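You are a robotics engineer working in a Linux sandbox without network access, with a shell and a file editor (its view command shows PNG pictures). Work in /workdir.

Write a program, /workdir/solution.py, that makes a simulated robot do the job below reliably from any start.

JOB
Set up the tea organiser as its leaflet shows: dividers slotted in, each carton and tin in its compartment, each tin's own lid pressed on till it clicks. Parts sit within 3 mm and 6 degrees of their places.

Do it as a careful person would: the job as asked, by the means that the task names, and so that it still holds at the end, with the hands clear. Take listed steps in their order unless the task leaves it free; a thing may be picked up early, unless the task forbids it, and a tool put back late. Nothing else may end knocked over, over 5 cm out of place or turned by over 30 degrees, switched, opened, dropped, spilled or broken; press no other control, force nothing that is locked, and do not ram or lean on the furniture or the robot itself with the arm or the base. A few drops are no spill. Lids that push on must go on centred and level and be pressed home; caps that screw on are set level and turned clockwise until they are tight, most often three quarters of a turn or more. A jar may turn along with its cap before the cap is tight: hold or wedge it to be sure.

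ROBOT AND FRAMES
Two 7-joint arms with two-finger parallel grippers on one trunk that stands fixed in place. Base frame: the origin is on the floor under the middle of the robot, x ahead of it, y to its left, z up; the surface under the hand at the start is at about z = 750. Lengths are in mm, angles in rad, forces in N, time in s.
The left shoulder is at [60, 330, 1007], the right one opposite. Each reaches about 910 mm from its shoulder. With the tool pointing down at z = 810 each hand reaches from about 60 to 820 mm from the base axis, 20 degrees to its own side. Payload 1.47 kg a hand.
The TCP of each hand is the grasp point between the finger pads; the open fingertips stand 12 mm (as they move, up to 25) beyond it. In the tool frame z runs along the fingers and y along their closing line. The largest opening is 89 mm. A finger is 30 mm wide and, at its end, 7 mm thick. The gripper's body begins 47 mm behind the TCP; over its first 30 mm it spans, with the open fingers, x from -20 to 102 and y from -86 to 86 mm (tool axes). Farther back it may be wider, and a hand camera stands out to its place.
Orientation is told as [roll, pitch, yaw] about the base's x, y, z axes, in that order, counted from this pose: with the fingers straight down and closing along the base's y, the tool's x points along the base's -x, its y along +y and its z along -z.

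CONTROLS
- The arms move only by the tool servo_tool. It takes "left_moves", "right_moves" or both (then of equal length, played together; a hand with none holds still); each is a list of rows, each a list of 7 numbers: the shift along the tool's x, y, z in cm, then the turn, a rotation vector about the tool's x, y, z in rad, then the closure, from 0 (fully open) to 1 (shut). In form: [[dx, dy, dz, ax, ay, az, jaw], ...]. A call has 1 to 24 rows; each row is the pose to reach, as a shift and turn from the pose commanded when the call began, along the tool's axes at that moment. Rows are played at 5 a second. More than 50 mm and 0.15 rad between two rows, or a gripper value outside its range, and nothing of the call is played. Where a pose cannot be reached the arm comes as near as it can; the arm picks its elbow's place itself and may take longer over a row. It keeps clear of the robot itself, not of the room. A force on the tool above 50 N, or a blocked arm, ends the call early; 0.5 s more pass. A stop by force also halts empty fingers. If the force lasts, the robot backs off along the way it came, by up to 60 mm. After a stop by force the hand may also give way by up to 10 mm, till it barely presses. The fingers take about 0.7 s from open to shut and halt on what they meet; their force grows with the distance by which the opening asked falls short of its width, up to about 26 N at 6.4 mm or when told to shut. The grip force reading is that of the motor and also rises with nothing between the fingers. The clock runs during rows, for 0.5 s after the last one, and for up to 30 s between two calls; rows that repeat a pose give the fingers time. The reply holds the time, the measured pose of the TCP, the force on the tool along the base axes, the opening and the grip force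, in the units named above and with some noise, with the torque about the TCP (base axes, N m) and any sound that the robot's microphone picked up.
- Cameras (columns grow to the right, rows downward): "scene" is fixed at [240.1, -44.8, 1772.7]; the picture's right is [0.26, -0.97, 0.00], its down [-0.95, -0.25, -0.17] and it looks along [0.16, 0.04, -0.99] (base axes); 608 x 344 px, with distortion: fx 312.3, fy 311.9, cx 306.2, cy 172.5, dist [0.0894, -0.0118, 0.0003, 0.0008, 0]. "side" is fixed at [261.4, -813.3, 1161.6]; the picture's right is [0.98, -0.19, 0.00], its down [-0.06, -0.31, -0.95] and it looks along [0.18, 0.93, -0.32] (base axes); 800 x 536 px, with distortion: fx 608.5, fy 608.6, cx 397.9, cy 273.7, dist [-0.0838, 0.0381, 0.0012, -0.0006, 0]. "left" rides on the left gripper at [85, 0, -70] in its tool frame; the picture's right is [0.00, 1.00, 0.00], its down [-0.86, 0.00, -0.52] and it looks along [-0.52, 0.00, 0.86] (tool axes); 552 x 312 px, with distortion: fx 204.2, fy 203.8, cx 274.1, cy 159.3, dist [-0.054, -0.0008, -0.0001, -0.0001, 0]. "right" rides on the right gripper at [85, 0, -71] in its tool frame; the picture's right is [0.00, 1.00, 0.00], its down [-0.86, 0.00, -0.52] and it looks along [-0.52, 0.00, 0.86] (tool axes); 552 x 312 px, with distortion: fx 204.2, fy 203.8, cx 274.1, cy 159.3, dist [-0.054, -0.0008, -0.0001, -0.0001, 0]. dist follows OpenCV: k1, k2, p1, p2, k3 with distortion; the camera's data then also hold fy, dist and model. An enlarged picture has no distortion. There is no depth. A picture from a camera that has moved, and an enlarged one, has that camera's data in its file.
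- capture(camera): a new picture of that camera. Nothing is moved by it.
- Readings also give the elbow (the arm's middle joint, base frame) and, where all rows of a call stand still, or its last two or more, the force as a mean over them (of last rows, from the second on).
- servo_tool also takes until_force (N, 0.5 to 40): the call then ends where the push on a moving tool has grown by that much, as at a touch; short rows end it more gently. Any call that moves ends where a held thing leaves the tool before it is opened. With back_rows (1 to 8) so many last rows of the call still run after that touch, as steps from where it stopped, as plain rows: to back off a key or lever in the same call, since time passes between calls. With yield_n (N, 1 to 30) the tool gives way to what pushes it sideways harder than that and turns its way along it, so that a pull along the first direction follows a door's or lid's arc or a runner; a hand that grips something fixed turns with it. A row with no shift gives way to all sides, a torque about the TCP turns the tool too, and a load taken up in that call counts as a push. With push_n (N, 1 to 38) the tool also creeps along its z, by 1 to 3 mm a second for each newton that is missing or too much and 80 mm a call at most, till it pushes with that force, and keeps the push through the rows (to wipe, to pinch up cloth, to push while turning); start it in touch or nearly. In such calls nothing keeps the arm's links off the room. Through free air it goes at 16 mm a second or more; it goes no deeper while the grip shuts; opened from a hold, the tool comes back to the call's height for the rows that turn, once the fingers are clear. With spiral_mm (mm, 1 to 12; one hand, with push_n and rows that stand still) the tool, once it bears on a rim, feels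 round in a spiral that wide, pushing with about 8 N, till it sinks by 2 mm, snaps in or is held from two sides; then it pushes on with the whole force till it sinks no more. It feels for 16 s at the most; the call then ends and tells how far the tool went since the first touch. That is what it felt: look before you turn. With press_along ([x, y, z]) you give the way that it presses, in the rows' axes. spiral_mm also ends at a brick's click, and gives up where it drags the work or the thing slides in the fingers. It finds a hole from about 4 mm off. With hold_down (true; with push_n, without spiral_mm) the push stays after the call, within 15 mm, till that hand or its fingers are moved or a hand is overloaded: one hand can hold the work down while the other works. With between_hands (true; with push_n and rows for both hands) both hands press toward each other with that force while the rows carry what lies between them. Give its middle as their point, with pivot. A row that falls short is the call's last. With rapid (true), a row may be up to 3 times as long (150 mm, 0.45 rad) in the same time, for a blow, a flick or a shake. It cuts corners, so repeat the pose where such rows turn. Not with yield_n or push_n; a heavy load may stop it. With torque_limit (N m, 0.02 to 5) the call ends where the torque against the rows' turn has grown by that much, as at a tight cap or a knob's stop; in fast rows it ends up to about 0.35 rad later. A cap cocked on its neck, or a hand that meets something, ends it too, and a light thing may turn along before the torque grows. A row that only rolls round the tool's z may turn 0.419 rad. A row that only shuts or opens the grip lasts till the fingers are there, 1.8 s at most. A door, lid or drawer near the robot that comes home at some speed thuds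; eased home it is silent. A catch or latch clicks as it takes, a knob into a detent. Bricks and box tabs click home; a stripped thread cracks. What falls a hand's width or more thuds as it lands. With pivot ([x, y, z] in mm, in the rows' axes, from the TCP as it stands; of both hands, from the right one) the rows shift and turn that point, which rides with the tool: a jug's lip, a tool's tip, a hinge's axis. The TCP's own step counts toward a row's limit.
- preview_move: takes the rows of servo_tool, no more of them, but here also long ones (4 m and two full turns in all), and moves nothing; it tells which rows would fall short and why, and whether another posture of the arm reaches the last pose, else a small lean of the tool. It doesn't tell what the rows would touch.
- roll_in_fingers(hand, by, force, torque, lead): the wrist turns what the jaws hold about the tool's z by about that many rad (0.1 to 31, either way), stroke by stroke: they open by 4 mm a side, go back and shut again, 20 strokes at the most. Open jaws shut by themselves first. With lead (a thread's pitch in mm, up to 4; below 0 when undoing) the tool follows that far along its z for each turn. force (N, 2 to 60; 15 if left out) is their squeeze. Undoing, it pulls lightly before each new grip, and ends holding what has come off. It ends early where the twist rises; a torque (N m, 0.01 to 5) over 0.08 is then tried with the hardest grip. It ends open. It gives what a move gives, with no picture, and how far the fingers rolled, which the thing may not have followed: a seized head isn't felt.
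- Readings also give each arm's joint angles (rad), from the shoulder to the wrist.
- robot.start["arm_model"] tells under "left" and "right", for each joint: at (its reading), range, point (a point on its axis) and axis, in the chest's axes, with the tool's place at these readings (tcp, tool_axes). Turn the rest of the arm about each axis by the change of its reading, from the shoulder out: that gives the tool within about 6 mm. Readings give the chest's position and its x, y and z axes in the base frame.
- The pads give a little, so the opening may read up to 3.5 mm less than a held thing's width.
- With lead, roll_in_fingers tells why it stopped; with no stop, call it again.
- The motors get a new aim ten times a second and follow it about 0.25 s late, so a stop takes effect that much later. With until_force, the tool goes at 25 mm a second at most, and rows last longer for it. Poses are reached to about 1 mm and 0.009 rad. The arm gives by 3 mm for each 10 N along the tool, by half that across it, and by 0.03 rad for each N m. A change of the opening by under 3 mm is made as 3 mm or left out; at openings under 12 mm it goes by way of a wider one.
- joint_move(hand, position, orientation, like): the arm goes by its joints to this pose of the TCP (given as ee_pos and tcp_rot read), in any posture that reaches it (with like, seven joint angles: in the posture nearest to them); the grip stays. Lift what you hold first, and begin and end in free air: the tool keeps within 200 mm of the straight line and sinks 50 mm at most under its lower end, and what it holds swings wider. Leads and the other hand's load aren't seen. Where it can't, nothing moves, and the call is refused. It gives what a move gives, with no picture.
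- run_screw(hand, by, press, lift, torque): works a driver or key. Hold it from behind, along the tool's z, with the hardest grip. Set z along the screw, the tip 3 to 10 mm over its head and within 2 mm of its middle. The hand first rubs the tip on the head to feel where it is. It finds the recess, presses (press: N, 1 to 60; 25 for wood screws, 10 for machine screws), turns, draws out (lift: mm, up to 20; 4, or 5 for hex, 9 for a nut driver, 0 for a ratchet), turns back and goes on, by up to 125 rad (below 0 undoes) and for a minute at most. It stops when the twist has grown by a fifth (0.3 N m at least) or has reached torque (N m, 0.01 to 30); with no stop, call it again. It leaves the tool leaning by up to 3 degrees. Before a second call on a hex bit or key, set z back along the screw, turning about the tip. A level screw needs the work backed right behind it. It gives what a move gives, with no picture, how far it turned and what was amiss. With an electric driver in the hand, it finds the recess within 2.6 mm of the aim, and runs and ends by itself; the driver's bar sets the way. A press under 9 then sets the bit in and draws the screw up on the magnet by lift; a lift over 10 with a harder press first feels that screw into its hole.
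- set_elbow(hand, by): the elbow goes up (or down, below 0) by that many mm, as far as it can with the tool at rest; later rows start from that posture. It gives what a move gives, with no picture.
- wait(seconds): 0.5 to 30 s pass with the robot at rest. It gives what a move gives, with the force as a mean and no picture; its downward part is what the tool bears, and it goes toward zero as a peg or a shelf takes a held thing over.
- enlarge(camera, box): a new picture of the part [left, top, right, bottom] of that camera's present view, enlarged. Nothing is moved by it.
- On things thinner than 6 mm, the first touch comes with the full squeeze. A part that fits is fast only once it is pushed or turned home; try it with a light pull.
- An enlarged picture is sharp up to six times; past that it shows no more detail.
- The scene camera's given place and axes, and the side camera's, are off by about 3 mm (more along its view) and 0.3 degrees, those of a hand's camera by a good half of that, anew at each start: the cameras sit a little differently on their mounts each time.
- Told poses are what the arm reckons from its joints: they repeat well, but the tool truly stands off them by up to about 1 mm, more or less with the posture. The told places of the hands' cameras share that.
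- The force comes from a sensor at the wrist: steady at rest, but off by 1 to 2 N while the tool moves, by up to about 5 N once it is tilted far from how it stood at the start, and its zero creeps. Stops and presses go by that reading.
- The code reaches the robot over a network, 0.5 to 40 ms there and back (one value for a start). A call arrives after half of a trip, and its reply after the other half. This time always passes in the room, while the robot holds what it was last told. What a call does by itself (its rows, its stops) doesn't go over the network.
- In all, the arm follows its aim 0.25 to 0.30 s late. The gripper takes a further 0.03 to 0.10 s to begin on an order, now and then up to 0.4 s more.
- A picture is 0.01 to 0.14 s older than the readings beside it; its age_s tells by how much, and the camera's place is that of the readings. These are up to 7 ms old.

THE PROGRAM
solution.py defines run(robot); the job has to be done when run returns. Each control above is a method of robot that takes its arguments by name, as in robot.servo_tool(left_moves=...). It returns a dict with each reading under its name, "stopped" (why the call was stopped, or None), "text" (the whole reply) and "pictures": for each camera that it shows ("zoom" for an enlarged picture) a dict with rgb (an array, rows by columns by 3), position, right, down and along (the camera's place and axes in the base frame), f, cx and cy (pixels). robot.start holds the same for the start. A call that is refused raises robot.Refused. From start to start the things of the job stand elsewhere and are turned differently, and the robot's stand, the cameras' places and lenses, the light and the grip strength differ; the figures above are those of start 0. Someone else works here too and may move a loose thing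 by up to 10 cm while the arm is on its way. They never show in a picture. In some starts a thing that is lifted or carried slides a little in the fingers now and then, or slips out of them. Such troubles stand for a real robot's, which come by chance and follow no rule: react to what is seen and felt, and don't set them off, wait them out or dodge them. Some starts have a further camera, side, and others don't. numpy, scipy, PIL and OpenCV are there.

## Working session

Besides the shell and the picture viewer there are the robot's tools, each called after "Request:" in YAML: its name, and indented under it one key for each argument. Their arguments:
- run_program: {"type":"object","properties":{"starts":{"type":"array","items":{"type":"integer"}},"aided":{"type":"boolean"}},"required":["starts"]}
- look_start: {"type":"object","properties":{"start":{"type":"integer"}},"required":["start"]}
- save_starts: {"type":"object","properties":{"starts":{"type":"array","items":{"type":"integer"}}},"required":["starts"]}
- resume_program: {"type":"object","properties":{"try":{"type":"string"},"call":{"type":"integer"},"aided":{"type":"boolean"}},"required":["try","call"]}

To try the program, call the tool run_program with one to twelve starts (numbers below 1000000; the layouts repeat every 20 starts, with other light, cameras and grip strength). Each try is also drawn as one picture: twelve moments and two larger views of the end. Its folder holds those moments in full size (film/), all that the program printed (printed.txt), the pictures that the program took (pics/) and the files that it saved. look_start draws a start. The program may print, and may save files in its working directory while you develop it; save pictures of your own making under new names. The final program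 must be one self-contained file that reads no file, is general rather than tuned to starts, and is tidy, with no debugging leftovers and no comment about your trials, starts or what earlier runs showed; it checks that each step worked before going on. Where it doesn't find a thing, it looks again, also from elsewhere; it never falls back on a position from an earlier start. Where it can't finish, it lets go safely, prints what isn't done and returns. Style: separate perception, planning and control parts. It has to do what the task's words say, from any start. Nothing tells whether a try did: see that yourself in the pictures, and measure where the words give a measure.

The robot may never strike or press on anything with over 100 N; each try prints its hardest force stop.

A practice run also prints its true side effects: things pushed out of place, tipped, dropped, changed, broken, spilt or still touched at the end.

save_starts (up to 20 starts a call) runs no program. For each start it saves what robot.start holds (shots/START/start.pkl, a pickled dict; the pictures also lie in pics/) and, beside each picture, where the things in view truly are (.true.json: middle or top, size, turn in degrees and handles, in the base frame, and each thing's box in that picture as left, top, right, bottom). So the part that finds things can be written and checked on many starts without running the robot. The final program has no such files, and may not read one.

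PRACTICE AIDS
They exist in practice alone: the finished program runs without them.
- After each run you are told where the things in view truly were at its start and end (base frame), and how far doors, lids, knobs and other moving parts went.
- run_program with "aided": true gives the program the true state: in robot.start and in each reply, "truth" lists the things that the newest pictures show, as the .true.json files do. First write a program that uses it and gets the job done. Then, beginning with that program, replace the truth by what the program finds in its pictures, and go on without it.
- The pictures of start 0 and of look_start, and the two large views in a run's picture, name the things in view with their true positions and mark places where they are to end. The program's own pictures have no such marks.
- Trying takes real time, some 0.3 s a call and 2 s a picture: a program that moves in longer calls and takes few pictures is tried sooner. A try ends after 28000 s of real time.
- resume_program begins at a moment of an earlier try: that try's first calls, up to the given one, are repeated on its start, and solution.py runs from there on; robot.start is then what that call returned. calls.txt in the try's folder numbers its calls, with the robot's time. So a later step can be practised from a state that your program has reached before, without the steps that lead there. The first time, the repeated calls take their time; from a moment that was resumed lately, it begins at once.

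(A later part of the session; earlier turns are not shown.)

View /tmp/v/m.png

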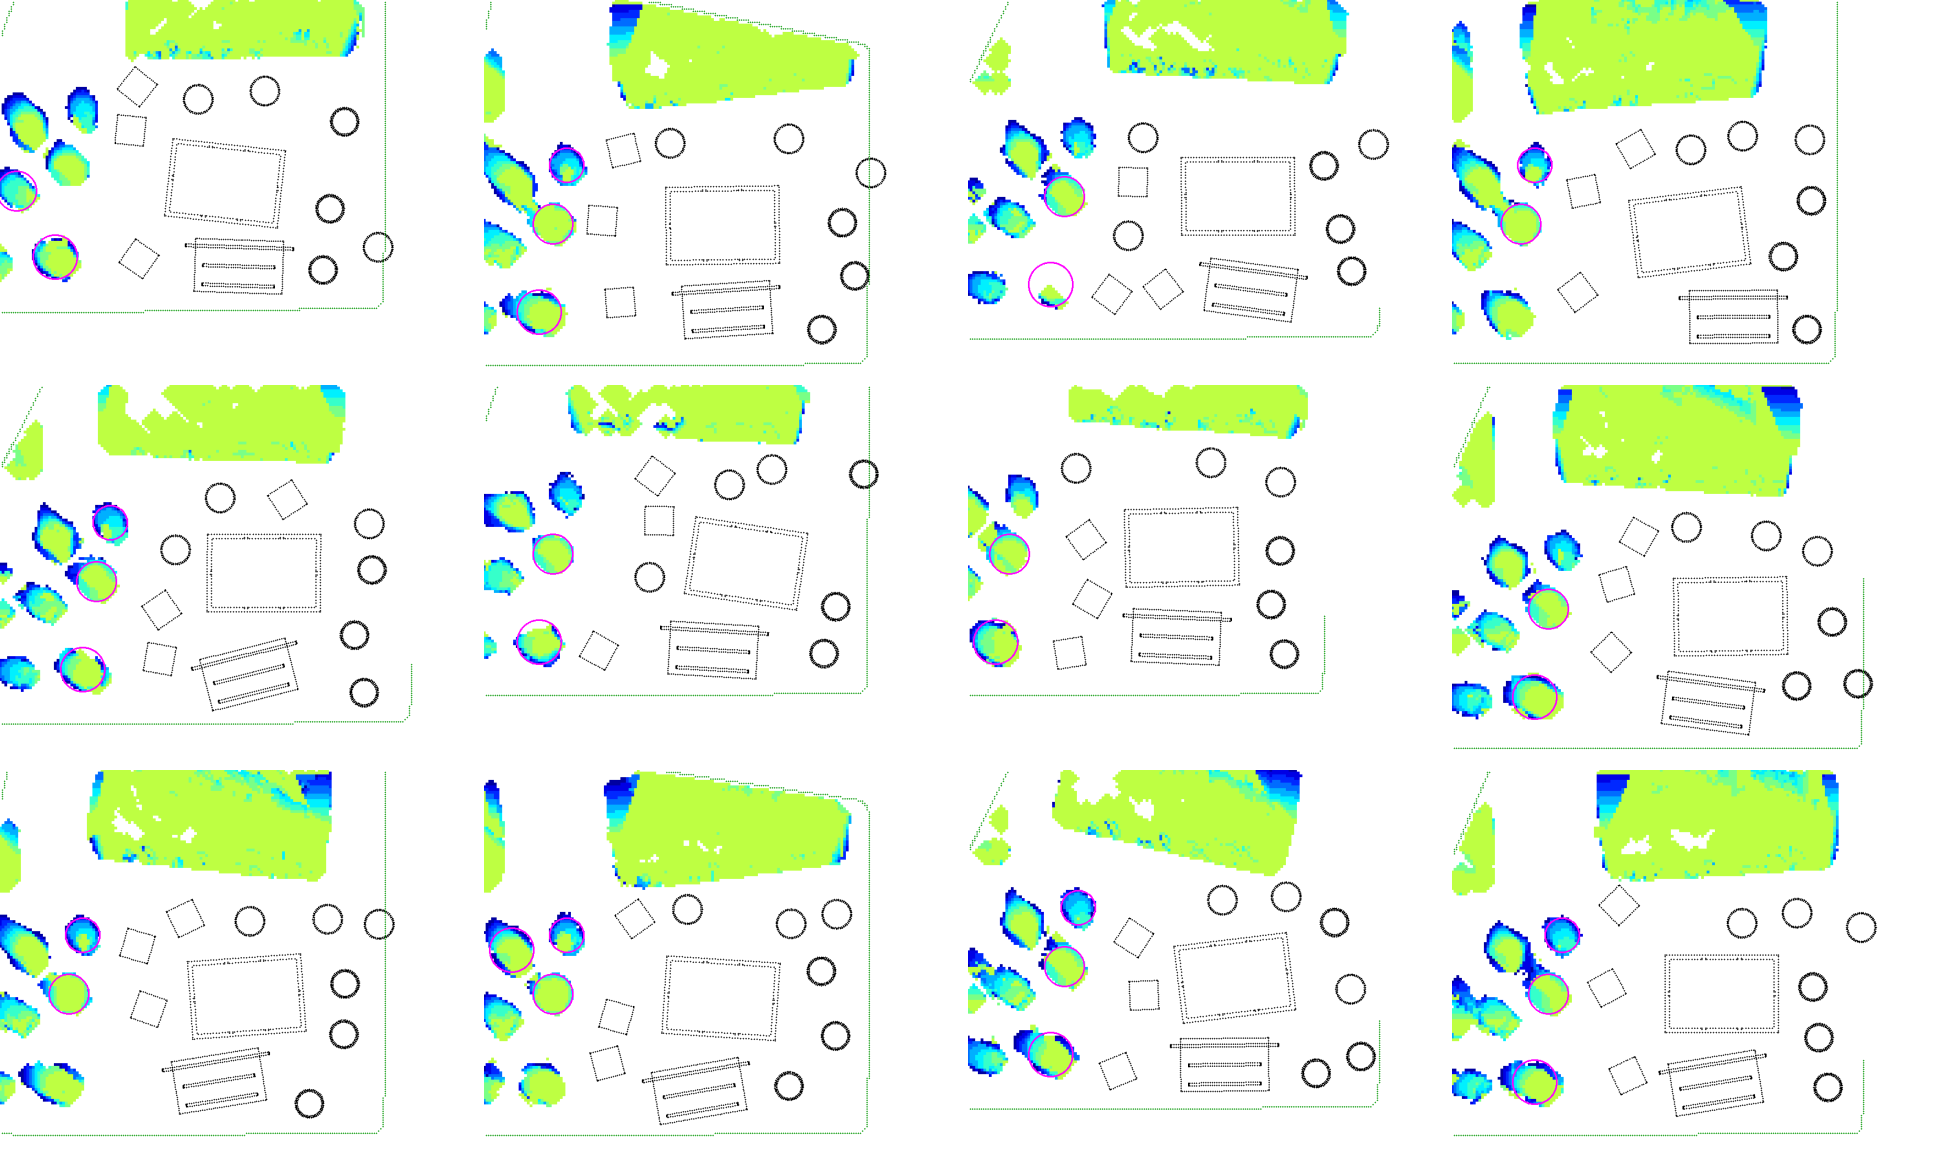

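```bash
cd /workdir && wc -l src/*.py tools/*.py && cat src/a_geometry.py src/b_models.py
```

```text
   157 src/a_geometry.py
   220 src/b_models.py
   675 src/c_perception.py
   142 src/d_planning.py
   155 src/e_control.py
   317 src/f_job.py
     7 tools/build.py
     8 tools/data.py
     9 tools/divs.py
     5 tools/ed.py
    74 tools/explib.py
     7 tools/joints.py
    27 tools/logs.py
    12 tools/mont.py
    21 tools/t_plan.py
    27 tools/t_search.py
    39 tools/t_survey.py
    18 tools/t_survey2.py
    37 tools/t_tones.py
    49 tools/x_collect.py
    77 tools/x_debug.py
    24 tools/x_motion.py
    16 tools/x_press.py
  2123 total
"""Sets up the tea organiser as its leaflet shows.

Order of work: long divider, short dividers, cartons, tins, lids.  Lengths are in mm, angles in
rad, forces in N.  The file has these parts: geometry, models, perception, planning, control, job.
"""
from dataclasses import dataclass
from functools import cached_property
from itertools import product

import cv2
import numpy as np
from scipy import ndimage
from scipy.spatial import ConvexHull, cKDTree
from scipy.spatial.transform import Rotation

# ======================================================================================
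# Geometry
# ======================================================================================

UP = np.array([0.0, 0.0, 1.0])


def turn(rotvec):
    return Rotation.from_rotvec(rotvec).as_matrix()


def wrap(angle, period=2 * np.pi):
    return (angle + period / 2) % period - period / 2


class Pose:
    """A rigid frame: origin p and axes R (as columns)."""

    def __init__(self, p=(0, 0, 0), R=np.eye(3)):
        self.p, self.R = np.array(p, float), np.array(R, float)

    @staticmethod
    def level(x, y, z, yaw=0.0):
        return Pose((x, y, z), turn(UP * yaw))

    def __matmul__(self, other):
        if isinstance(other, Pose):
            return Pose(self.p + self.R @ other.p, self.R @ other.R)
        return np.asarray(other, float) @ self.R.T + self.p

    def inverse(self):
        return Pose(-self.R.T @ self.p, self.R.T)

    def shifted(self, by):
        return Pose(self.p + by, self.R)

    def at_height(self, z):
        return Pose((*self.p[:2], z), self.R)

    def backed(self, distance):
        """Drawn back against its own z."""
        return self.shifted(-distance * self.R[:, 2])

    def levelled(self, z):
        return Pose.level(*self.p[:2], z, self.yaw)

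    def nudged(self, twist):
        """Shifted and turned along its own axes."""
        return self @ Pose(twist[:3], turn(twist[3:]))

    def twist_to(self, other):
        step = self.inverse() @ other
        return np.r_[step.p, Rotation.from_matrix(step.R).as_rotvec()]

    @property
    def yaw(self):
        return np.arctan2(-self.R[0, 1], self.R[1, 1])

    @property
    def tilt(self):
        return np.arccos(min(1.0, abs(self.R[2, 2])))


class Solid:
    """A convex body, the meet of the half spaces normal . x < offset."""

    def __init__(self, normals, offsets):
        self.normals, self.offsets = np.array(normals, float), np.array(offsets, float)

    @staticmethod
    def box(low, high):
        return Solid(np.vstack([np.eye(3), -np.eye(3)]), np.r_[high, np.negative(low)])

    @staticmethod
    def cylinder(radius, bottom, top):
        return Solid(np.vstack([circle(1, 0, 32), UP, -UP]), np.r_[[radius] * 32, top, -bottom])

    def placed(self, pose, margin=0.0):
        normals = self.normals @ pose.R.T
        return Solid(normals, self.offsets + normals @ pose.p + margin)

    def distance(self, points):
        return (points @ self.normals.T - self.offsets).max(axis=-1)

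    def entry(self, eye, points):
        """Where the sight lines from the eye (0) to the points (1) enter the body; inf if they do not."""
        start = self.normals @ eye - self.offsets
        rate = points @ self.normals.T - self.offsets - start
        crossing = -start / np.where(rate == 0, 1e-9, rate)
        enter = np.where(rate < 0, crossing, 0).max(axis=-1)
        leave = np.where(rate >= 0, crossing, 1).min(axis=-1)
        return np.where(enter < leave, enter, np.inf)


def first_hit(solids, eye, points):
    """Where the sight lines from the eye (0) to the points (1) meet the first solid; 1 if none."""
    nearest = np.ones(points.shape[:-1])
    for solid in solids:
        nearest = np.minimum(nearest, solid.entry(eye, points))
    return nearest


def unit(vectors):
    return vectors / (np.linalg.norm(vectors, axis=-1, keepdims=True) + 1e-9)


def circle(radius, z, count):
    angles = np.arange(count) * 2 * np.pi / count
    return np.c_[radius * np.cos(angles), radius * np.sin(angles), np.full(count, z)]


def line_edge(a, b, spacing=5.0):
    """Samples of a straight edge, as rows of point and tangent, keeping off its two ends."""
    a, b = np.array(a, float), np.array(b, float)
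    length = np.linalg.norm(b - a)
    count = max(1, int(length / spacing))
    points = a + np.outer((np.arange(count) + 0.5) / count, b - a)
    return np.c_[points, np.tile((b - a) / length, (count, 1))]


def loop_edge(corners, spacing=5.0):
    pairs = zip(corners, np.roll(corners, -1, axis=0))
    return np.vstack([line_edge(a, b, spacing) for a, b in pairs])


def rectangle(half_x, half_y, z):
    return np.array([(half_x, half_y, z), (-half_x, half_y, z),
                     (-half_x, -half_y, z), (half_x, -half_y, z)], float)


def circle_edge(radius, z, count=48):
    return np.c_[circle(radius, z, count), np.cross(UP, circle(1, 0, count))]


def box_edges(half_x, half_y, height, spacing=5.0):
    foot, top = rectangle(half_x, half_y, 0), rectangle(half_x, half_y, height)
    uprights = [line_edge(a, b, spacing) for a, b in zip(foot, top)]
    return np.vstack([loop_edge(foot, spacing), loop_edge(top, spacing), *uprights])


def grid(*axes):
    return np.stack(np.meshgrid(*axes, indexing='ij'), axis=-1)
from a_geometry import *
# ======================================================================================
# Models: the kit, the leaflet's plan and the hand
# ======================================================================================

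TABLE = 750.0
FLOOR, RIM = 6.0, 42.0        # heights of the organiser's floor and rim
PITCH = 65.0                  # from one compartment to the next
STAND_FLOOR, STAND_PITCH = 4.0, 35.0
LID_SEAT = 59.0               # height of a lid's lower edge on its tin
LABEL_SPAN = 1.15             # a tin's label reaches so far to either side of the tin's front


@dataclass(eq=False)
class Shape:
    """A part's form.  Its origin is the middle of its underside, z is up, -y is its front."""
    kind: str
    size: tuple
    solids: list
    edges: np.ndarray
    symmetry: float           # the least turn that leaves the form as it was; 0 if it is round
    barrel: tuple = None      # radius, bottom and top of a round wall
    marks: np.ndarray = None  # rows of two points and a normal: unlike spots that tell up from down

    @property
    def middle(self):
        return UP * self.size[2] / 2

    def outline(self, eye):
        """The edges that a picture taken from the eye (in the part's frame) can show."""
        if self.barrel is None:
            return self.edges
        radius, bottom, top = self.barrel
        spread = np.arccos(radius / max(np.hypot(*eye[:2]), radius))
        sides = []
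        for angle in np.arctan2(eye[1], eye[0]) + np.array([-spread, spread]):
            x, y = radius * np.cos(angle), radius * np.sin(angle)
            sides.append(line_edge((x, y, bottom), (x, y, top), 3.0))
        return np.vstack([self.edges, *sides])

    @cached_property
    def crown(self):
        """Points all over the part's top."""
        spans = (np.linspace(-size / 2, size / 2, int(size / 4) + 2) for size in self.size[:2])
        spots = grid(*spans, [0.0]).reshape(-1, 3)
        tops = [(solid, spots + UP * solid.offsets[solid.normals[:, 2].argmax()]) for solid in self.solids]
        return np.vstack([self.edges[:, :3], *(top[solid.distance(top) < 0.1] for solid, top in tops)])

    def skin(self, spacing):
        """Points all over the part's hull, and their normals scaled by the area that each stands for."""
        size = np.array(self.size)
        counts = np.maximum(np.round(size / spacing), 1)
        points, normals = [], []
        for axis, side in product(range(3), (-1, 1)):
            spans = [(np.arange(count) + 0.5) / count - 0.5 for count in counts]
            spans[axis] = [side / 2]
            face = grid(*spans).reshape(-1, 3) * size
            points.append(face)
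            normals.append(np.tile(side * np.eye(3)[axis] * size.prod() / size[axis] / len(face), (len(face), 1)))
        points, normals = np.vstack(points), np.vstack(normals)
        if not self.symmetry:
            outward = unit(points[:, :2])
            points[:, :2] = outward * abs(points[:, :2]).max(axis=1, keepdims=True)
            normals[:, :2] = outward * abs(normals[:, :2]).max(axis=1, keepdims=True)
        return points + self.middle, normals

    def corners(self, margin=0.0):
        length, width, height = self.size
        return np.vstack([rectangle(length / 2 + margin, width / 2 + margin, z) for z in (0, height)])


def marks_around(first, second, normal, count):
    """Marks given for the part's front, repeated at count places around it."""
    rows = np.stack(np.broadcast_arrays(first, second, normal), axis=-2).reshape(-1, 3, 3)
    return np.vstack([rows @ turn(UP * 2 * np.pi * k / count).T for k in range(count)])


def organiser_shape():
    outer, inner, half_groove, depth = np.array([103, 70.5]), np.array([95, 62.5]), 3.1, 3.7
    solids = [Solid.box((*-outer, 0), (*outer, FLOOR))]
    edges = [box_edges(*outer, RIM)]
    for quarter in range(4):
        wall = Pose.level(0, 0, 0, quarter * np.pi / 2)
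        face, half = np.roll(inner, quarter)
        solids.append(Solid.box((face, -half - 8, 0), (face + 8, half + 8, RIM)).placed(wall))
        grooves = [-PITCH / 2, PITCH / 2] if quarter % 2 else [0.0]
        stops = [-half, *(g + side * half_groove for g in grooves for side in (-1, 1)), half]
        lines = [((face, a, RIM), (face, b, RIM)) for a, b in zip(stops[::2], stops[1::2])]
        for y in stops[1:-1]:
            lines += [((face, y, RIM), (face + depth, y, RIM)), ((face, y, 18), (face, y, RIM))]
        edges += [line_edge(wall @ a, wall @ b) for a, b in lines]
    return Shape('organiser', (*2 * outer, RIM), solids, np.vstack(edges), np.pi)


def block_shape(kind, length, width, height):
    solid = Solid.box((-length / 2, -width / 2, 0), (length / 2, width / 2, height))
    edges = box_edges(length / 2, width / 2, height, 4.0)
    return Shape(kind, (length, width, height), [solid], edges, np.pi / (2 if length == width else 1))


def stand_shape():
    shape = block_shape('stand', 160.0, 96.0, 15.0)
    stops = [-48.0, *(k * STAND_PITCH + side * 3.3 for k in (-1, 0, 1) for side in (-1, 1)), 48.0]
    shape.solids = [Solid.box((-80, -48, 0), (80, 48, STAND_FLOOR)),
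                    *(Solid.box((-80, a, 0), (80, b, 15)) for a, b in zip(stops[::2], stops[1::2]))]
    return shape


def carton_shape(height):
    """The lettering near a carton's top tells its top from its bottom."""
    shape = block_shape('carton', 52.0, 52.0, height)
    letters = grid(np.arange(-20, 19, 1.5), [-26], np.array([0.81, 0.83, 0.85]) * height)
    shape.marks = marks_around(letters, letters + (1.8, 0, 0), (0, -1, 0), 4)
    return shape


def squeezed(shape, direction, width):
    """A carton as it is between fingers that close along the direction."""
    size = list(shape.size)
    size[int(np.argmax(np.abs(direction)))] = width
    return block_shape(shape.kind, *size)


def divider_shape(length, notches, notch_heights):
    shape = block_shape('divider', length, 5.0, 36.0)
    ends = [line_edge((x, -1.8, 36), (x, 1.8, 36), 0.7) for x in (-length / 2, length / 2)]
    shape.edges = np.vstack([shape.edges, *ends])
    gaps = grid(notches, [-2.5], notch_heights)
    shape.marks = marks_around(gaps, gaps + (8, 0, 0), (0, -1, 0), 2)
    return shape


def tin_shape():
    solids = [Solid.cylinder(26.0, 0, 58.5), Solid.cylinder(24.8, 58.5, 65.0)]
    rings = ((26.0, 0), (26.0, 58.5), (24.85, 64.9), (23.9, 66.0), (22.3, 66.0))
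    edges = np.vstack([circle_edge(*ring) for ring in rings])
    bare_neck = marks_around((0, -24.9, 62), (0, -26, 54), (0, -1, 0), 24)
    return Shape('tin', (52.0, 52.0, 66.0), solids, edges, 0.0, (26.0, 0, 58.5), bare_neck)


def lid_shape():
    edges = np.vstack([circle_edge(*ring) for ring in ((27.0, 0.3), (26.25, 9.4), (24.9, 11.2))])
    hollow = marks_around((0, -24.5, 3), (0, -15, 9.5), (0, 0.5, -0.85), 24)
    return Shape('lid', (55.0, 55.0, 11.0), [Solid.cylinder(26.2, 0, 9.6)], edges, 0.0, None, hollow)


@dataclass(eq=False)
class Part:
    name: str
    shape: Shape
    colour: str
    home: 'Part' = None       # the part that the leaflet puts it in or on
    place: Pose = None        # where, in that part's frame
    holder: 'Part' = None     # the part that it now rests in or on; None for the table or a hand
    pose: Pose = None         # where it was last seen, in the base frame

    @property
    def kind(self):
        return self.shape.kind

    @property
    def upright(self):
        return self.pose.R[2, 2] > np.cos(0.07)

    def misfit(self):
        """The twist, along the part's axes, that would bring it to its place."""
        twist = self.pose.twist_to(self.home.pose @ self.place)
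        twist[5] = wrap(twist[5], self.shape.symmetry) if self.shape.symmetry else twist[5] * (self.kind == 'tin')
        return twist

    def solids(self, margin=0.0):
        return [solid.placed(self.pose, margin) for solid in self.shape.solids]


def leaflet_steps(organiser):
    """The leaflet's steps, each a list of parts.  The tins' row is the one by the name plate."""
    def cell(column, row, yaw=0.0):
        return Pose.level(column * PITCH, row * PITCH / 2, FLOOR, yaw)

    long_shape = divider_shape(196.0, [-PITCH / 2, PITCH / 2], [24, 27, 30, 33])
    short_shape = divider_shape(131.0, [0], [3, 6, 9, 12])
    long = [Part('long divider', long_shape, 'pine', organiser, cell(0, 0))]
    short = [Part(f'{name} short divider', short_shape, 'pine', organiser, cell(column, 0, np.pi / 2))
             for name, column in (('left', -0.5), ('right', 0.5))]
    cartons = [Part(f'{name} carton', carton_shape(height), colour, organiser, cell(column, 1))
               for name, colour, height, column in (('sweetener', 'yellow', 68.0, 1), ('sugar', 'white', 88.0, -1),
                                                    ('stirrer', 'black', 112.0, 0))]
    tins = [Part(f'{colour} tin', tin_shape(), colour, organiser, cell(column, -1))
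            for colour, column in (('green', 0), ('red', -1), ('blue', 1))]
    lids = [Part(f'{tin.colour} lid', lid_shape(), tin.colour, tin, Pose(UP * LID_SEAT)) for tin in tins]
    return [long, short, cartons, tins, lids]


FULL_OPENING = 89.0
POINTING_DOWN = np.diag([-1.0, 1.0, -1.0])


def tool_pose(x, y, z, yaw):
    """The tool pointing down.  At yaw 0 its camera is on the robot's side."""
    return Pose((x, y, z), turn(UP * yaw) @ POINTING_DOWN)


def fingertip(opening):
    """How far the fingertips stand beyond the TCP: the fingers swing on 55 mm links."""
    return np.sqrt(55.0 ** 2 - (opening / 2 - 9.0) ** 2) - 29.5


def hand_boxes(opening, camera=True, fingers=True):
    """The hand's bulk as boxes (low and high corner) in the tool frame."""
    pad, tip = opening / 2, fingertip(opening)
    boxes = [((-21, -52, -83), (28, 52, -47)), ((-56, -52, -200), (38, 52, -82))]
    if camera:
        boxes += [((73, -16, -100), (111, 16, -65)), ((38, -8, -135), (75, 8, -85))]
    finger = [((-15.7, pad, tip - 40), (15.7, pad + 7, tip)),
              ((-8, pad, tip - 40), (8, pad + 13.5, tip - 9.5)),
              ((-14, pad - 4, -50), (14, pad + 17.5, tip - 39))]
    finger += [((-8, 0, -82), (8, pad + 25.5 + 8 * k, tip - 44 - 7.5 * k)) for k in range(4)]
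    for (x0, y0, z0), (x1, y1, z1) in finger * fingers:
        boxes += [((x0, y0, z0), (x1, y1, z1)), ((x0, -y1, z0), (x1, -y0, z1))]
    return np.array(boxes, float)
```

```bash
cd /workdir && cat src/c_perception.py | head -420
```

```text
from b_models import *
# ======================================================================================
# Perception
# ======================================================================================

WORK_AREA = np.array([(170.0, -440.0), (820.0, 420.0)])
STANDING = np.array([30, 30, 1.0, 0.002, 0.002, 0.5])     # how far a fit may stray from its guess
HELD = np.array([3, 3, 3, 0.02, 0.02, 0.02])
HELD_FAST = np.array([3, 3, 1, 1e-4, 1e-4, 0.02])
HELD_EDGE_ON = np.array([3, 1, 0.01, 1e-4, 1e-4, 0.02])
ANY_WAY = np.array([8, 8, 8, 0.2, 0.2, 0.2])
FAR = 2000.0
TABLE_TINT = np.array([0.09, -0.26])                      # log of red/green and blue/green


def ramp(value, low, high):
    return np.clip((value - low) / (high - low), 0, 1)


def colour_match(colour, tone):
    """From 0 to 1, how well tones (redness, blueness, lightness against the table's) fit a colour."""
    red, blue, light = np.moveaxis(tone, -1, 0)
    neutral = ramp(abs(red + 0.04), 0.13, 0.09) * ramp(abs(blue - 0.15), 0.23, 0.17)
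    dark = ramp(light - 2.2 * blue, -0.95, -1.15)
    rules = {
        'red': lambda: ramp(red, 0.3, 0.42) * ramp(blue, -0.3, -0.2),
        'green': lambda: ramp(red, -0.15, -0.25) * ramp(blue, -0.02, -0.12),
        'blue': lambda: ramp(blue, 0.34, 0.42) * ramp(red, -0.1, -0.17),
        'yellow': lambda: ramp(blue, -0.35, -0.5) * ramp(abs(red - 0.12), 0.22, 0.14),
        'white': lambda: neutral * (1 - dark) * ramp(blue, 0.06, 0.11),
        'black': lambda: neutral * dark,
        'metal': lambda: neutral * ramp(blue, 0.06, 0.11),
        'walnut': lambda: ramp(red, 0.1, 0.16) * ramp(light, 0.0, -0.15) * ramp(blue, -0.5, -0.35),
        'pine': lambda: (ramp(red, 0.025, 0.055) * ramp(red + 0.12 * np.minimum(light, 0), 0.18, 0.12)
                         * ramp(abs(blue + 0.14), 0.34, 0.24)),
        'table': lambda: ramp(np.hypot(red, blue * 0.7), 0.11, 0.07) * ramp(light, -0.9, -0.7),
        'mat': lambda: ramp(np.hypot(red + 0.3, blue - 0.1), 0.14, 0.09) * ramp(light, -0.9, -0.7),
    }
    return rules[colour]()


class View:
    """One picture with its camera.  Blockers are bodies in front of the scene, such as the hand."""

    def __init__(self, picture, told=None, correction=np.zeros(6), blockers=(), table_tone=None):
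        axes = np.column_stack([picture['right'], picture['down'], picture['along']])
        self.told = told or Pose(picture['position'], Rotation.from_matrix(axes).as_matrix())
        self.camera = self.told.nudged(correction)
        self.focal = np.array([picture['f'], picture.get('fy', picture['f'])])
        self.centre = np.array([picture['cx'], picture['cy']])
        self.radial = np.asarray(picture.get('dist', (0.0, 0.0)))[:2]
        self.rgb = np.asarray(picture['rgb'], np.float32)
        self.size = np.array(self.rgb.shape[1::-1])
        self.blockers = list(blockers)
        self.table_tone = table_tone
        self._cache = {}

    def project(self, points, camera=None):
        camera = camera or self.camera
        local = (points - camera.p) @ camera.R
        flat = local[..., :2] / np.maximum(local[..., 2:], 1e-3)
        r2 = np.minimum((flat ** 2).sum(axis=-1, keepdims=True), 4.0)
        return self.centre + self.focal * flat * (1 + self.radial[0] * r2 + self.radial[1] * r2 ** 2)

    def pixels_per_mm(self, point):
        return self.focal[0] / max(30.0, (point - self.camera.p) @ self.camera.R[:, 2])

    def contains(self, pixels, margin=2):
        return ((pixels >= margin) & (pixels <= self.size - 1 - margin)).all(axis=-1)

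    def sees(self, points, solids=()):
        seen = self.contains(self.project(points), 4)
        for solid in (*self.blockers, *solids):
            seen[seen] = solid.entry(self.camera.p, points[seen]) > 1
        return seen

    @staticmethod
    def sample(image, pixels):
        table = pixels.reshape(len(pixels), -1, 2).astype(np.float32)
        values = cv2.remap(image, table, None, cv2.INTER_LINEAR, borderMode=cv2.BORDER_REPLICATE)
        return values.reshape(pixels.shape[:-1] + image.shape[2:])

    def cached(self, key, make):
        if key not in self._cache:
            self._cache[key] = make()
        return self._cache[key]

    def raw_tone(self):
        red, green, blue = np.log(cv2.GaussianBlur(self.rgb, (0, 0), 0.8) + 2).transpose(2, 0, 1)
        return np.dstack([red - green, blue - green, np.maximum(np.maximum(red, blue), green)])

    def measure_table_tone(self):
        """The commonest table-like tone of the work area, which takes out the camera's cast."""
        spots = grid(np.arange(280, 680, 6.0), np.arange(-230, 280, 6.0), [TABLE]).reshape(-1, 3)
        tones = self.sample(self.raw_tone(), self.project(spots[self.sees(spots)]))
        tones = tones[tones[:, 2] > np.percentile(tones[:, 2], 45)]
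        tint = TABLE_TINT
        for radius in (0.16, 0.1, 0.06, 0.05):
            gaps = np.linalg.norm(tones[:, :2] - tint, axis=1)
            near = tones[gaps <= max(radius, gaps.min())]
            tint = np.median(near[:, :2], axis=0)
        return np.array([*tint, np.median(near[:, 2]) - max(tint[0], 0)], np.float32)

    def mask(self, colour):
        tone = self.cached('tone', lambda: self.cached('raw', self.raw_tone) - self.table_tone)
        return self.cached(colour, lambda: colour_match(colour, tone).astype(np.float32))

    def surface(self, part):
        """Which pixels look like the part."""
        mask = self.mask(part.colour)
        return np.maximum(mask, self.mask('metal')) if part.kind == 'tin' else mask

    def depth(self, solids):
        """For each pixel, the depth of the nearest of the solids, or FAR."""
        coarse = grid(np.arange(0, self.size[1] + 3, 3.0), np.arange(0, self.size[0] + 3, 3.0))
        bent = flat = (coarse[..., ::-1] - self.centre) / self.focal
        for _ in range(5):
            r2 = (flat ** 2).sum(axis=-1, keepdims=True)
            flat = bent / (1 + self.radial[0] * r2 + self.radial[1] * r2 ** 2)
        ends = self.camera @ (FAR * np.dstack([flat, np.ones(flat.shape[:2])]))
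        depth = (FAR * first_hit(solids, self.camera.p, ends)).astype(np.float32)
        return depth.repeat(3, axis=0).repeat(3, axis=1)[1:self.size[1] + 1, 1:self.size[0] + 1]

    def silhouette(self, solids):
        return (self.depth(solids) < FAR).astype(np.float32)

    def clear(self, pixels):
        """Whether the pixels show the scene, being in the picture and not behind a blocker."""
        blocked = self.cached('blocked', lambda: self.silhouette(self.blockers))
        return self.contains(pixels) & (self.sample(blocked, pixels) < 0.5)

    def edge_field(self, blur):
        """The direction of edges as a doubled angle, about equally strong for all clear edges."""
        def make():
            smooth = np.log(cv2.GaussianBlur(self.rgb, (0, 0), max(0.7, 0.6 * blur)) + 20)
            dy, dx = np.gradient(smooth, axis=(0, 1))
            xx, yy, xy = (dx * dx).sum(axis=2), (dy * dy).sum(axis=2), (dx * dy).sum(axis=2)
            floor = (0.07 / max(1.0, 0.6 * blur)) ** 2
            return cv2.GaussianBlur(np.dstack([xx - yy, 2 * xy]) / (xx + yy + floor)[..., None],
                                    (0, 0), 0.6 * blur)
        return self.cached(('edges', blur), make)


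def frame_around(view, pixels):
    """The box of the view's picture to enlarge so that it shows the pixels."""
    low, high = np.maximum(pixels.min(axis=0), 0), np.minimum(pixels.max(axis=0), view.size)
    size = view.size * np.clip(((high - low) / view.size).max(), 1 / 6, 1.0)
    corner = np.clip((low + high - size) / 2, 0, view.size - size)
    return [int(v) for v in (*corner, *(corner + size))]


# ---- Fitting a shape's edges to pictures ---------------------------------------------

@dataclass
class Fit:
    pose: Pose
    support: float            # the share of the edges in sight that the pictures bear out
    count: int                # how many edge samples were in sight


def visible_edges(view, shape, pose, solids):
    """The shape's edge samples in sight (own frame), their pixels and their normals in the picture."""
    eye = pose.inverse() @ view.camera.p
    edges = shape.outline(eye)
    own = [solid.placed(pose, -0.25) for solid in shape.solids]
    rays = edges[:, :3] - eye
    end_on = abs((rays * edges[:, 3:]).sum(axis=1)) > 0.98 * np.linalg.norm(rays, axis=1)
    edges = edges[view.sees(pose @ edges[:, :3], [*own, *solids]) & ~end_on]
    pixels = view.project(pose @ edges[:, :3])
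    run = view.project(pose @ (edges[:, :3] + 0.5 * edges[:, 3:])) - pixels
    run /= np.linalg.norm(run, axis=1, keepdims=True) + 1e-9
    return edges[:, :3], pixels, np.c_[-run[:, 1], run[:, 0]]


def nearest_edges(view, pixels, normals, reach):
    """The offset along each normal to the likeliest edge within reach, and that edge's strength."""
    steps = np.arange(-np.ceil(reach) - 2, np.ceil(reach) + 2.1, 0.5)
    runs = np.c_[normals[:, 1], -normals[:, 0]]
    taps = (pixels[:, None, None] + normals[:, None, None] * steps[:, None, None]
            + runs[:, None, None] * np.arange(-2, 2.1)[:, None])
    profile = view.sample(view.rgb, taps).mean(axis=2)
    slope = 2 * ndimage.gaussian_filter1d(profile, 1.3, axis=1, order=1, mode='nearest')
    slope = np.linalg.norm(slope, axis=2)
    strength = slope / (profile.mean(axis=2) + 30)
    peaks = (slope == ndimage.maximum_filter1d(slope, 3, axis=1)) & (abs(steps) <= reach + 0.25)
    merit = np.sqrt(strength) * peaks * np.exp(-0.5 * (steps / reach) ** 2)
    rows, best = np.arange(len(pixels)), np.clip(merit.argmax(axis=1), 1, len(steps) - 2)
    before, at, after = (slope[rows, best + k] for k in (-1, 0, 1))
    fraction = np.clip(0.5 * (before - after) / np.minimum(before - 2 * at + after, -1e-6), -1, 1)
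    return steps[best] + 0.5 * fraction, (strength * peaks)[rows, best]


def edge_equations(view, shape, pose, solids, reach_mm):
    """Weighted linear equations for twists of the part and of the camera, and which edges agree."""
    points, pixels, normals = visible_edges(view, shape, pose, solids)
    if len(points) == 0:
        return np.zeros((0, 12)), np.zeros(0), np.zeros(0, bool)
    scale = view.pixels_per_mm(pose @ shape.middle)
    reach = max(1.5, reach_mm * scale)
    offsets, strength = nearest_edges(view, pixels, normals, reach)
    columns = []
    for k, twist in enumerate(np.tile(np.diag([0.01] * 3 + [1e-4] * 3), (2, 1))):
        moved = (view.project(pose.nudged(twist) @ points) if k < 6
                 else view.project(pose @ points, view.camera.nudged(twist)))
        columns.append(((moved - pixels) * normals).sum(axis=1) / twist.max())
    weights = np.sqrt(ramp(strength, 0.015, 0.08) / (1 + (offsets / (0.35 * reach)) ** 2))
    agreeing = (strength > 0.025) & (abs(offsets) < max(1.0, 0.5 * scale))
    return np.column_stack(columns) * weights[:, None], offsets * weights, agreeing


def refine(shape, guess, views, solids=(), freedom=STANDING, reaches=(2.5, 1.5, 1.0, 0.6, 0.6)):
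    """Moves the guess until the shape's edges lie on the pictures' edges."""
    pose = guess
    prior = np.kron(np.eye(2), turn(-UP * guess.yaw) @ guess.R) / freedom[:, None]
    for reach in reaches:
        found = [edge_equations(view, shape, pose, solids, reach) for view in views]
        slopes, offsets, agreeing = (np.concatenate(column) for column in zip(*found))
        system = np.vstack([slopes[:, :6], prior])
        wanted = np.r_[offsets, -prior @ guess.twist_to(pose)]
        pose = pose.nudged(np.linalg.lstsq(system, wanted, rcond=None)[0])
    return Fit(pose, agreeing.mean() if len(agreeing) else 0.0, len(agreeing))


def best_of(shape, poses, shifts, views, solids, step):
    """Of the poses, each tried at every shift, the one whose edges best meet those in the pictures."""
    best_score, best = -np.inf, poses[0]
    for pose in poses:
        scores, count = np.zeros(len(shifts)), 20
        for view in views:
            points, _, normals = visible_edges(view, shape, pose, solids)
            if len(points) == 0:
                continue
            blur = 2.0 ** np.round(np.log2(np.clip(0.7 * step * view.pixels_per_mm(pose.p), 1, 8)))
            doubled = np.c_[normals[:, 0] ** 2 - normals[:, 1] ** 2, 2 * normals.prod(axis=1)]
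            pixels = view.project(pose @ points + shifts[:, None])
            scores += (view.sample(view.edge_field(blur), pixels) * doubled).sum(axis=(1, 2))
            count += len(points)
        if scores.max() / count > best_score:
            best_score, best = scores.max() / count, pose.shifted(shifts[scores.argmax()])
    return best


def locate(shape, guess, views, solids=(), reach=8.0, swing=0.05, freedom=STANDING):
    """Finds a part that stands within reach (mm) and swing (rad) of the guess."""
    step = max(1.5, reach / 6)
    span = np.arange(-np.ceil(reach / step), np.ceil(reach / step) + 0.5) * step
    turns = int(np.ceil(swing * shape.size[0] / 2 / step)) if shape.symmetry else 0
    poses = [Pose(guess.p, turn(UP * angle) @ guess.R)
             for angle in np.linspace(-swing, swing, 2 * turns + 1) * bool(turns)]
    start = best_of(shape, poses, grid(span, span, [0.0]).reshape(-1, 3), views, solids, step)
    fits = [refine(shape, pose, views, solids, freedom) for pose in (guess, start)]
    return max(fits, key=lambda fit: fit.support)


def divider_end(shape, pose, view):
    """How far beyond its expected place the end of a divider's top lies, the end next to the camera."""
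    length, _, height = shape.size
    side = np.sign((pose.inverse() @ view.camera.p)[0])
    beyond = np.arange(-15, 15, 0.1)
    strip = grid(side * (length / 2 + beyond), np.linspace(-1.5, 1.5, 13), [height])[:, :, 0]
    profile = np.log(view.sample(view.rgb, view.project(pose @ strip)).mean(axis=1) + 30)
    change = np.linalg.norm(ndimage.gaussian_filter1d(profile, 5, axis=0, order=1), axis=1)
    peaks = np.flatnonzero((change == ndimage.maximum_filter1d(change, 9))
                           & (change > max(0.01, 0.33 * change.max())))
    return side * beyond[peaks[0]] if len(peaks) else 0.0


def locate_held(shape, guess, tool, views):
    """Finds a part in the fingers, where it may have slid along the pads or swung between them."""
    if shape.kind == 'divider':
        start = guess @ Pose((divider_end(shape, guess, views[-1]), 0, 0))
        return refine(shape, start, views, freedom=HELD_EDGE_ON, reaches=(1.0, 0.6, 0.4, 0.4))
    kept = refine(shape, guess, views, freedom=HELD_FAST)
    if kept.support > 0.92:
        return kept
    sideways, load = np.outer(np.arange(-6, 6.1, 0.75), tool.R[:, 0]), tool.inverse() @ guess
    fits = []
    for drop in np.arange(-3, 19, 3.0):
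        poses = [tool.nudged([0, 0, drop, 0, swing, 0]) @ load for swing in np.arange(-4, 5) * 0.035]
        start = best_of(shape, poses, sideways, views, (), 1.0)
        fits.append(refine(shape, start, views, freedom=HELD))
    slid = max(fits, key=lambda fit: fit.support)
    return slid if slid.support > kept.support + 0.05 else kept


def calibrate(shape, pose, views, solids):
    """The error of a hand camera's told mounting, from views of one part with the wrist turned."""
    freedom = np.array([30, 30, 0.05, 0.002, 0.002, 0.5, 1.0, 1.0, 1.5, 0.002, 0.002, 0.002])
    guess, correction = pose, np.zeros(6)
    sightings = [locate(shape, pose, [view], solids).pose for view in views]
    for reach in (1.5, 1.0, 1.0, 0.6, 0.6):
        system = [np.diag(1 / freedom)]
        wanted = [-np.r_[guess.twist_to(pose), correction] / freedom]
        for view, seen in zip(views, sightings or [pose] * len(views)):
            slopes, offsets, _ = edge_equations(view, shape, seen, solids, reach)
            system.append(slopes)
            wanted.append(offsets + slopes[:, :6] @ pose.twist_to(seen))
        step = np.linalg.lstsq(np.vstack(system), np.concatenate(wanted), rcond=None)[0]
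        pose, correction, sightings = pose.nudged(step[:6]), correction + step[6:], None
        for view in views:
            view.camera = view.told.nudged(correction)
    return correction, refine(shape, pose, views, solids, reaches=(0.6,))


def align(view, part):
    """Shifts a fixed camera's told place so that its picture shows the part where it is."""
    fit = locate(part.shape, part.pose, [view], reach=12.0, freedom=STANDING * (1, 1, 0.01, 1, 1, 1))
    view.camera = view.camera.shifted(part.pose.p - fit.pose.p)


# ---- Searching the table ---------------------------------------------------------------

def plan_view(views, images, covers, xs, ys, z):
    """What the views' images show, on average, at a level plane.  What is covered is left out."""
    spots = grid(xs, ys, [z])[:, :, 0]
    total, count = np.zeros(spots.shape[:2]), np.zeros(spots.shape[:2])
    for view, image, cover in zip(views, images, covers):
        pixels = view.project(spots)
        clear = view.clear(pixels) & (view.sample(cover, pixels) < 0.5)
        total += view.sample(image, pixels) * clear
        count += clear
    return (total / np.maximum(count, 1)).astype(np.float32)


def footprint_kernel(shape, yaw, cell):
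    """A filter that answers to the shape's footprint with a clear margin around it."""
    half = np.array(shape.size[:2]) / 2
    span = np.arange(-(np.hypot(*half) + 14) // cell, (np.hypot(*half) + 14) // cell + 2)
    span = (span - span.mean()) * cell
    local = grid(span, span) @ turn(UP * yaw)[:2, :2]
    outside = (abs(local) - half).max(axis=2) if shape.symmetry else np.linalg.norm(local, axis=2) - half[0]
    core, margin = outside < -2, (outside > 3) & (outside < 14)
    return (core / core.sum() - margin / margin.sum()).astype(np.float32)


def proposals(part, views, area, solids, table, count):
    """The likeliest poses of a part in the area: where its colour fills its form at every height."""
    shape, cell = part.shape, 4.0
    reach = np.hypot(*shape.size[:2]) / 2 + 14
    xs, ys = (np.arange(low - reach, high + reach, cell) for low, high in area.T)
    surfaces = [view.surface(part) for view in views]
    covers = [view.silhouette(solids) * (1 - surface) for view, surface in zip(views, surfaces)]
    levels = TABLE + shape.size[2] * np.array([0.1, 0.5, 0.95])
    filled = np.min([plan_view(views, surfaces, covers, xs, ys, z) for z in levels], axis=0)
    yaws = np.arange(0, shape.symmetry, 12 / shape.size[0]) if shape.symmetry else [0.0]
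    scores = np.array([cv2.filter2D(filled, -1, footprint_kernel(shape, yaw, cell)) for yaw in yaws])
    score = scores.max(axis=0)
    if shape.kind == 'tin':
        wall = plan_view(views, [view.mask(part.colour) for view in views], covers, xs, ys, levels[0])
        score *= ramp(ndimage.uniform_filter(wall, 11), 0.0, 0.25)
    spots = grid(xs, ys)
    score *= ((spots >= area[0]) & (spots <= area[1])).all(axis=2)
    feet = grid(xs, ys, [TABLE + 3])[:, :, 0]
    score *= table.distance(feet) < 10
    for solid in solids:
        score *= solid.distance(feet) > 15
    poses = []
    while len(poses) < count and score.max() > 0.1:
        i, j = np.unravel_index(score.argmax(), score.shape)
        poses.append(Pose.level(xs[i], ys[j], TABLE, yaws[scores[:, i, j].argmax()]))
        score[np.linalg.norm(spots - spots[i, j], axis=2) < 28] = 0
    return poses


def colour_share(part, pose, views, solids=()):
    """The share of the part's surface in sight that has its colour (of a tin: its wall's)."""
    length, width, height = part.shape.size
    if part.kind == 'tin':
        points = np.vstack([circle(26.0, z, 24) for z in (12, 20, 52, 55)])
        normals = points * (1, 1, 0) / 26.0
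    else:
        inset = np.linspace(-0.3, 0.3, 5)
        points = grid(inset * length, inset * width, [height]).reshape(-1, 3)
        normals = np.tile(UP, (len(points), 1))
    points, normals = pose @ points, normals @ pose.R.T
    own = [solid.placed(pose, -0.25) for solid in part.shape.solids]
    matching, total = 0.0, 1e-6
    for view in views:
        rays = view.camera.p - points
        facing = np.maximum((rays * normals).sum(axis=1), 0) / np.linalg.norm(rays, axis=1)
        weights = facing ** 3 * view.sees(points, [*own, *solids])
        matching += weights @ view.sample(view.mask(part.colour), view.project(points))
        total += weights.sum()
    return matching / total


def search(part, views, area, solids, table):
    """The best fit of a part that stands on the table within the area, or None."""
    best, best_merit = None, 0.2
    for guess in proposals(part, views, area, solids, table, 8):
        fit = locate(part.shape, guess, views, solids, reach=14.0, swing=24 / part.shape.size[0])
        merit = fit.support * min(1.0, colour_share(part, fit.pose, views, solids) / 0.3)
        if merit > best_merit:
            best, best_merit = fit, merit
        if best_merit > 0.75:
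            break
    return best


# ---- Searching for a part that may lie any way up, on anything ---------------------------

class Evidence:
    """What the views say about where a part lies among the known parts (the others)."""
    CELL = 2.0

    def __init__(self, part, views, area, others):
        self.views, self.area = views, area
        solids = [solid for other in others for solid in other.solids()]
        self.depths = [view.depth([*solids, *view.blockers]) for view in views]
        self.votes = [self.vote(part, view, others) for view in views]
        self.corner = area[0] - 100
        spots = grid(*(np.arange(low, high + 100, self.CELL) for low, high in zip(self.corner, area[1])), [TABLE])
        self.heights = TABLE + 1e5 * (1 - first_hit(solids, spots.mean(axis=(0, 1, 2)) + UP * 1e5, spots[:, :, 0]))
        self.heights = ndimage.minimum_filter(self.heights, 2)
        length, width, height = part.shape.size
        self.spacing = np.sqrt((length * width + (length + width) * height) / 60)
        points, self.normals = part.shape.skin(self.spacing)
        self.points = points - part.shape.middle
        self.blur(self.spacing)
```

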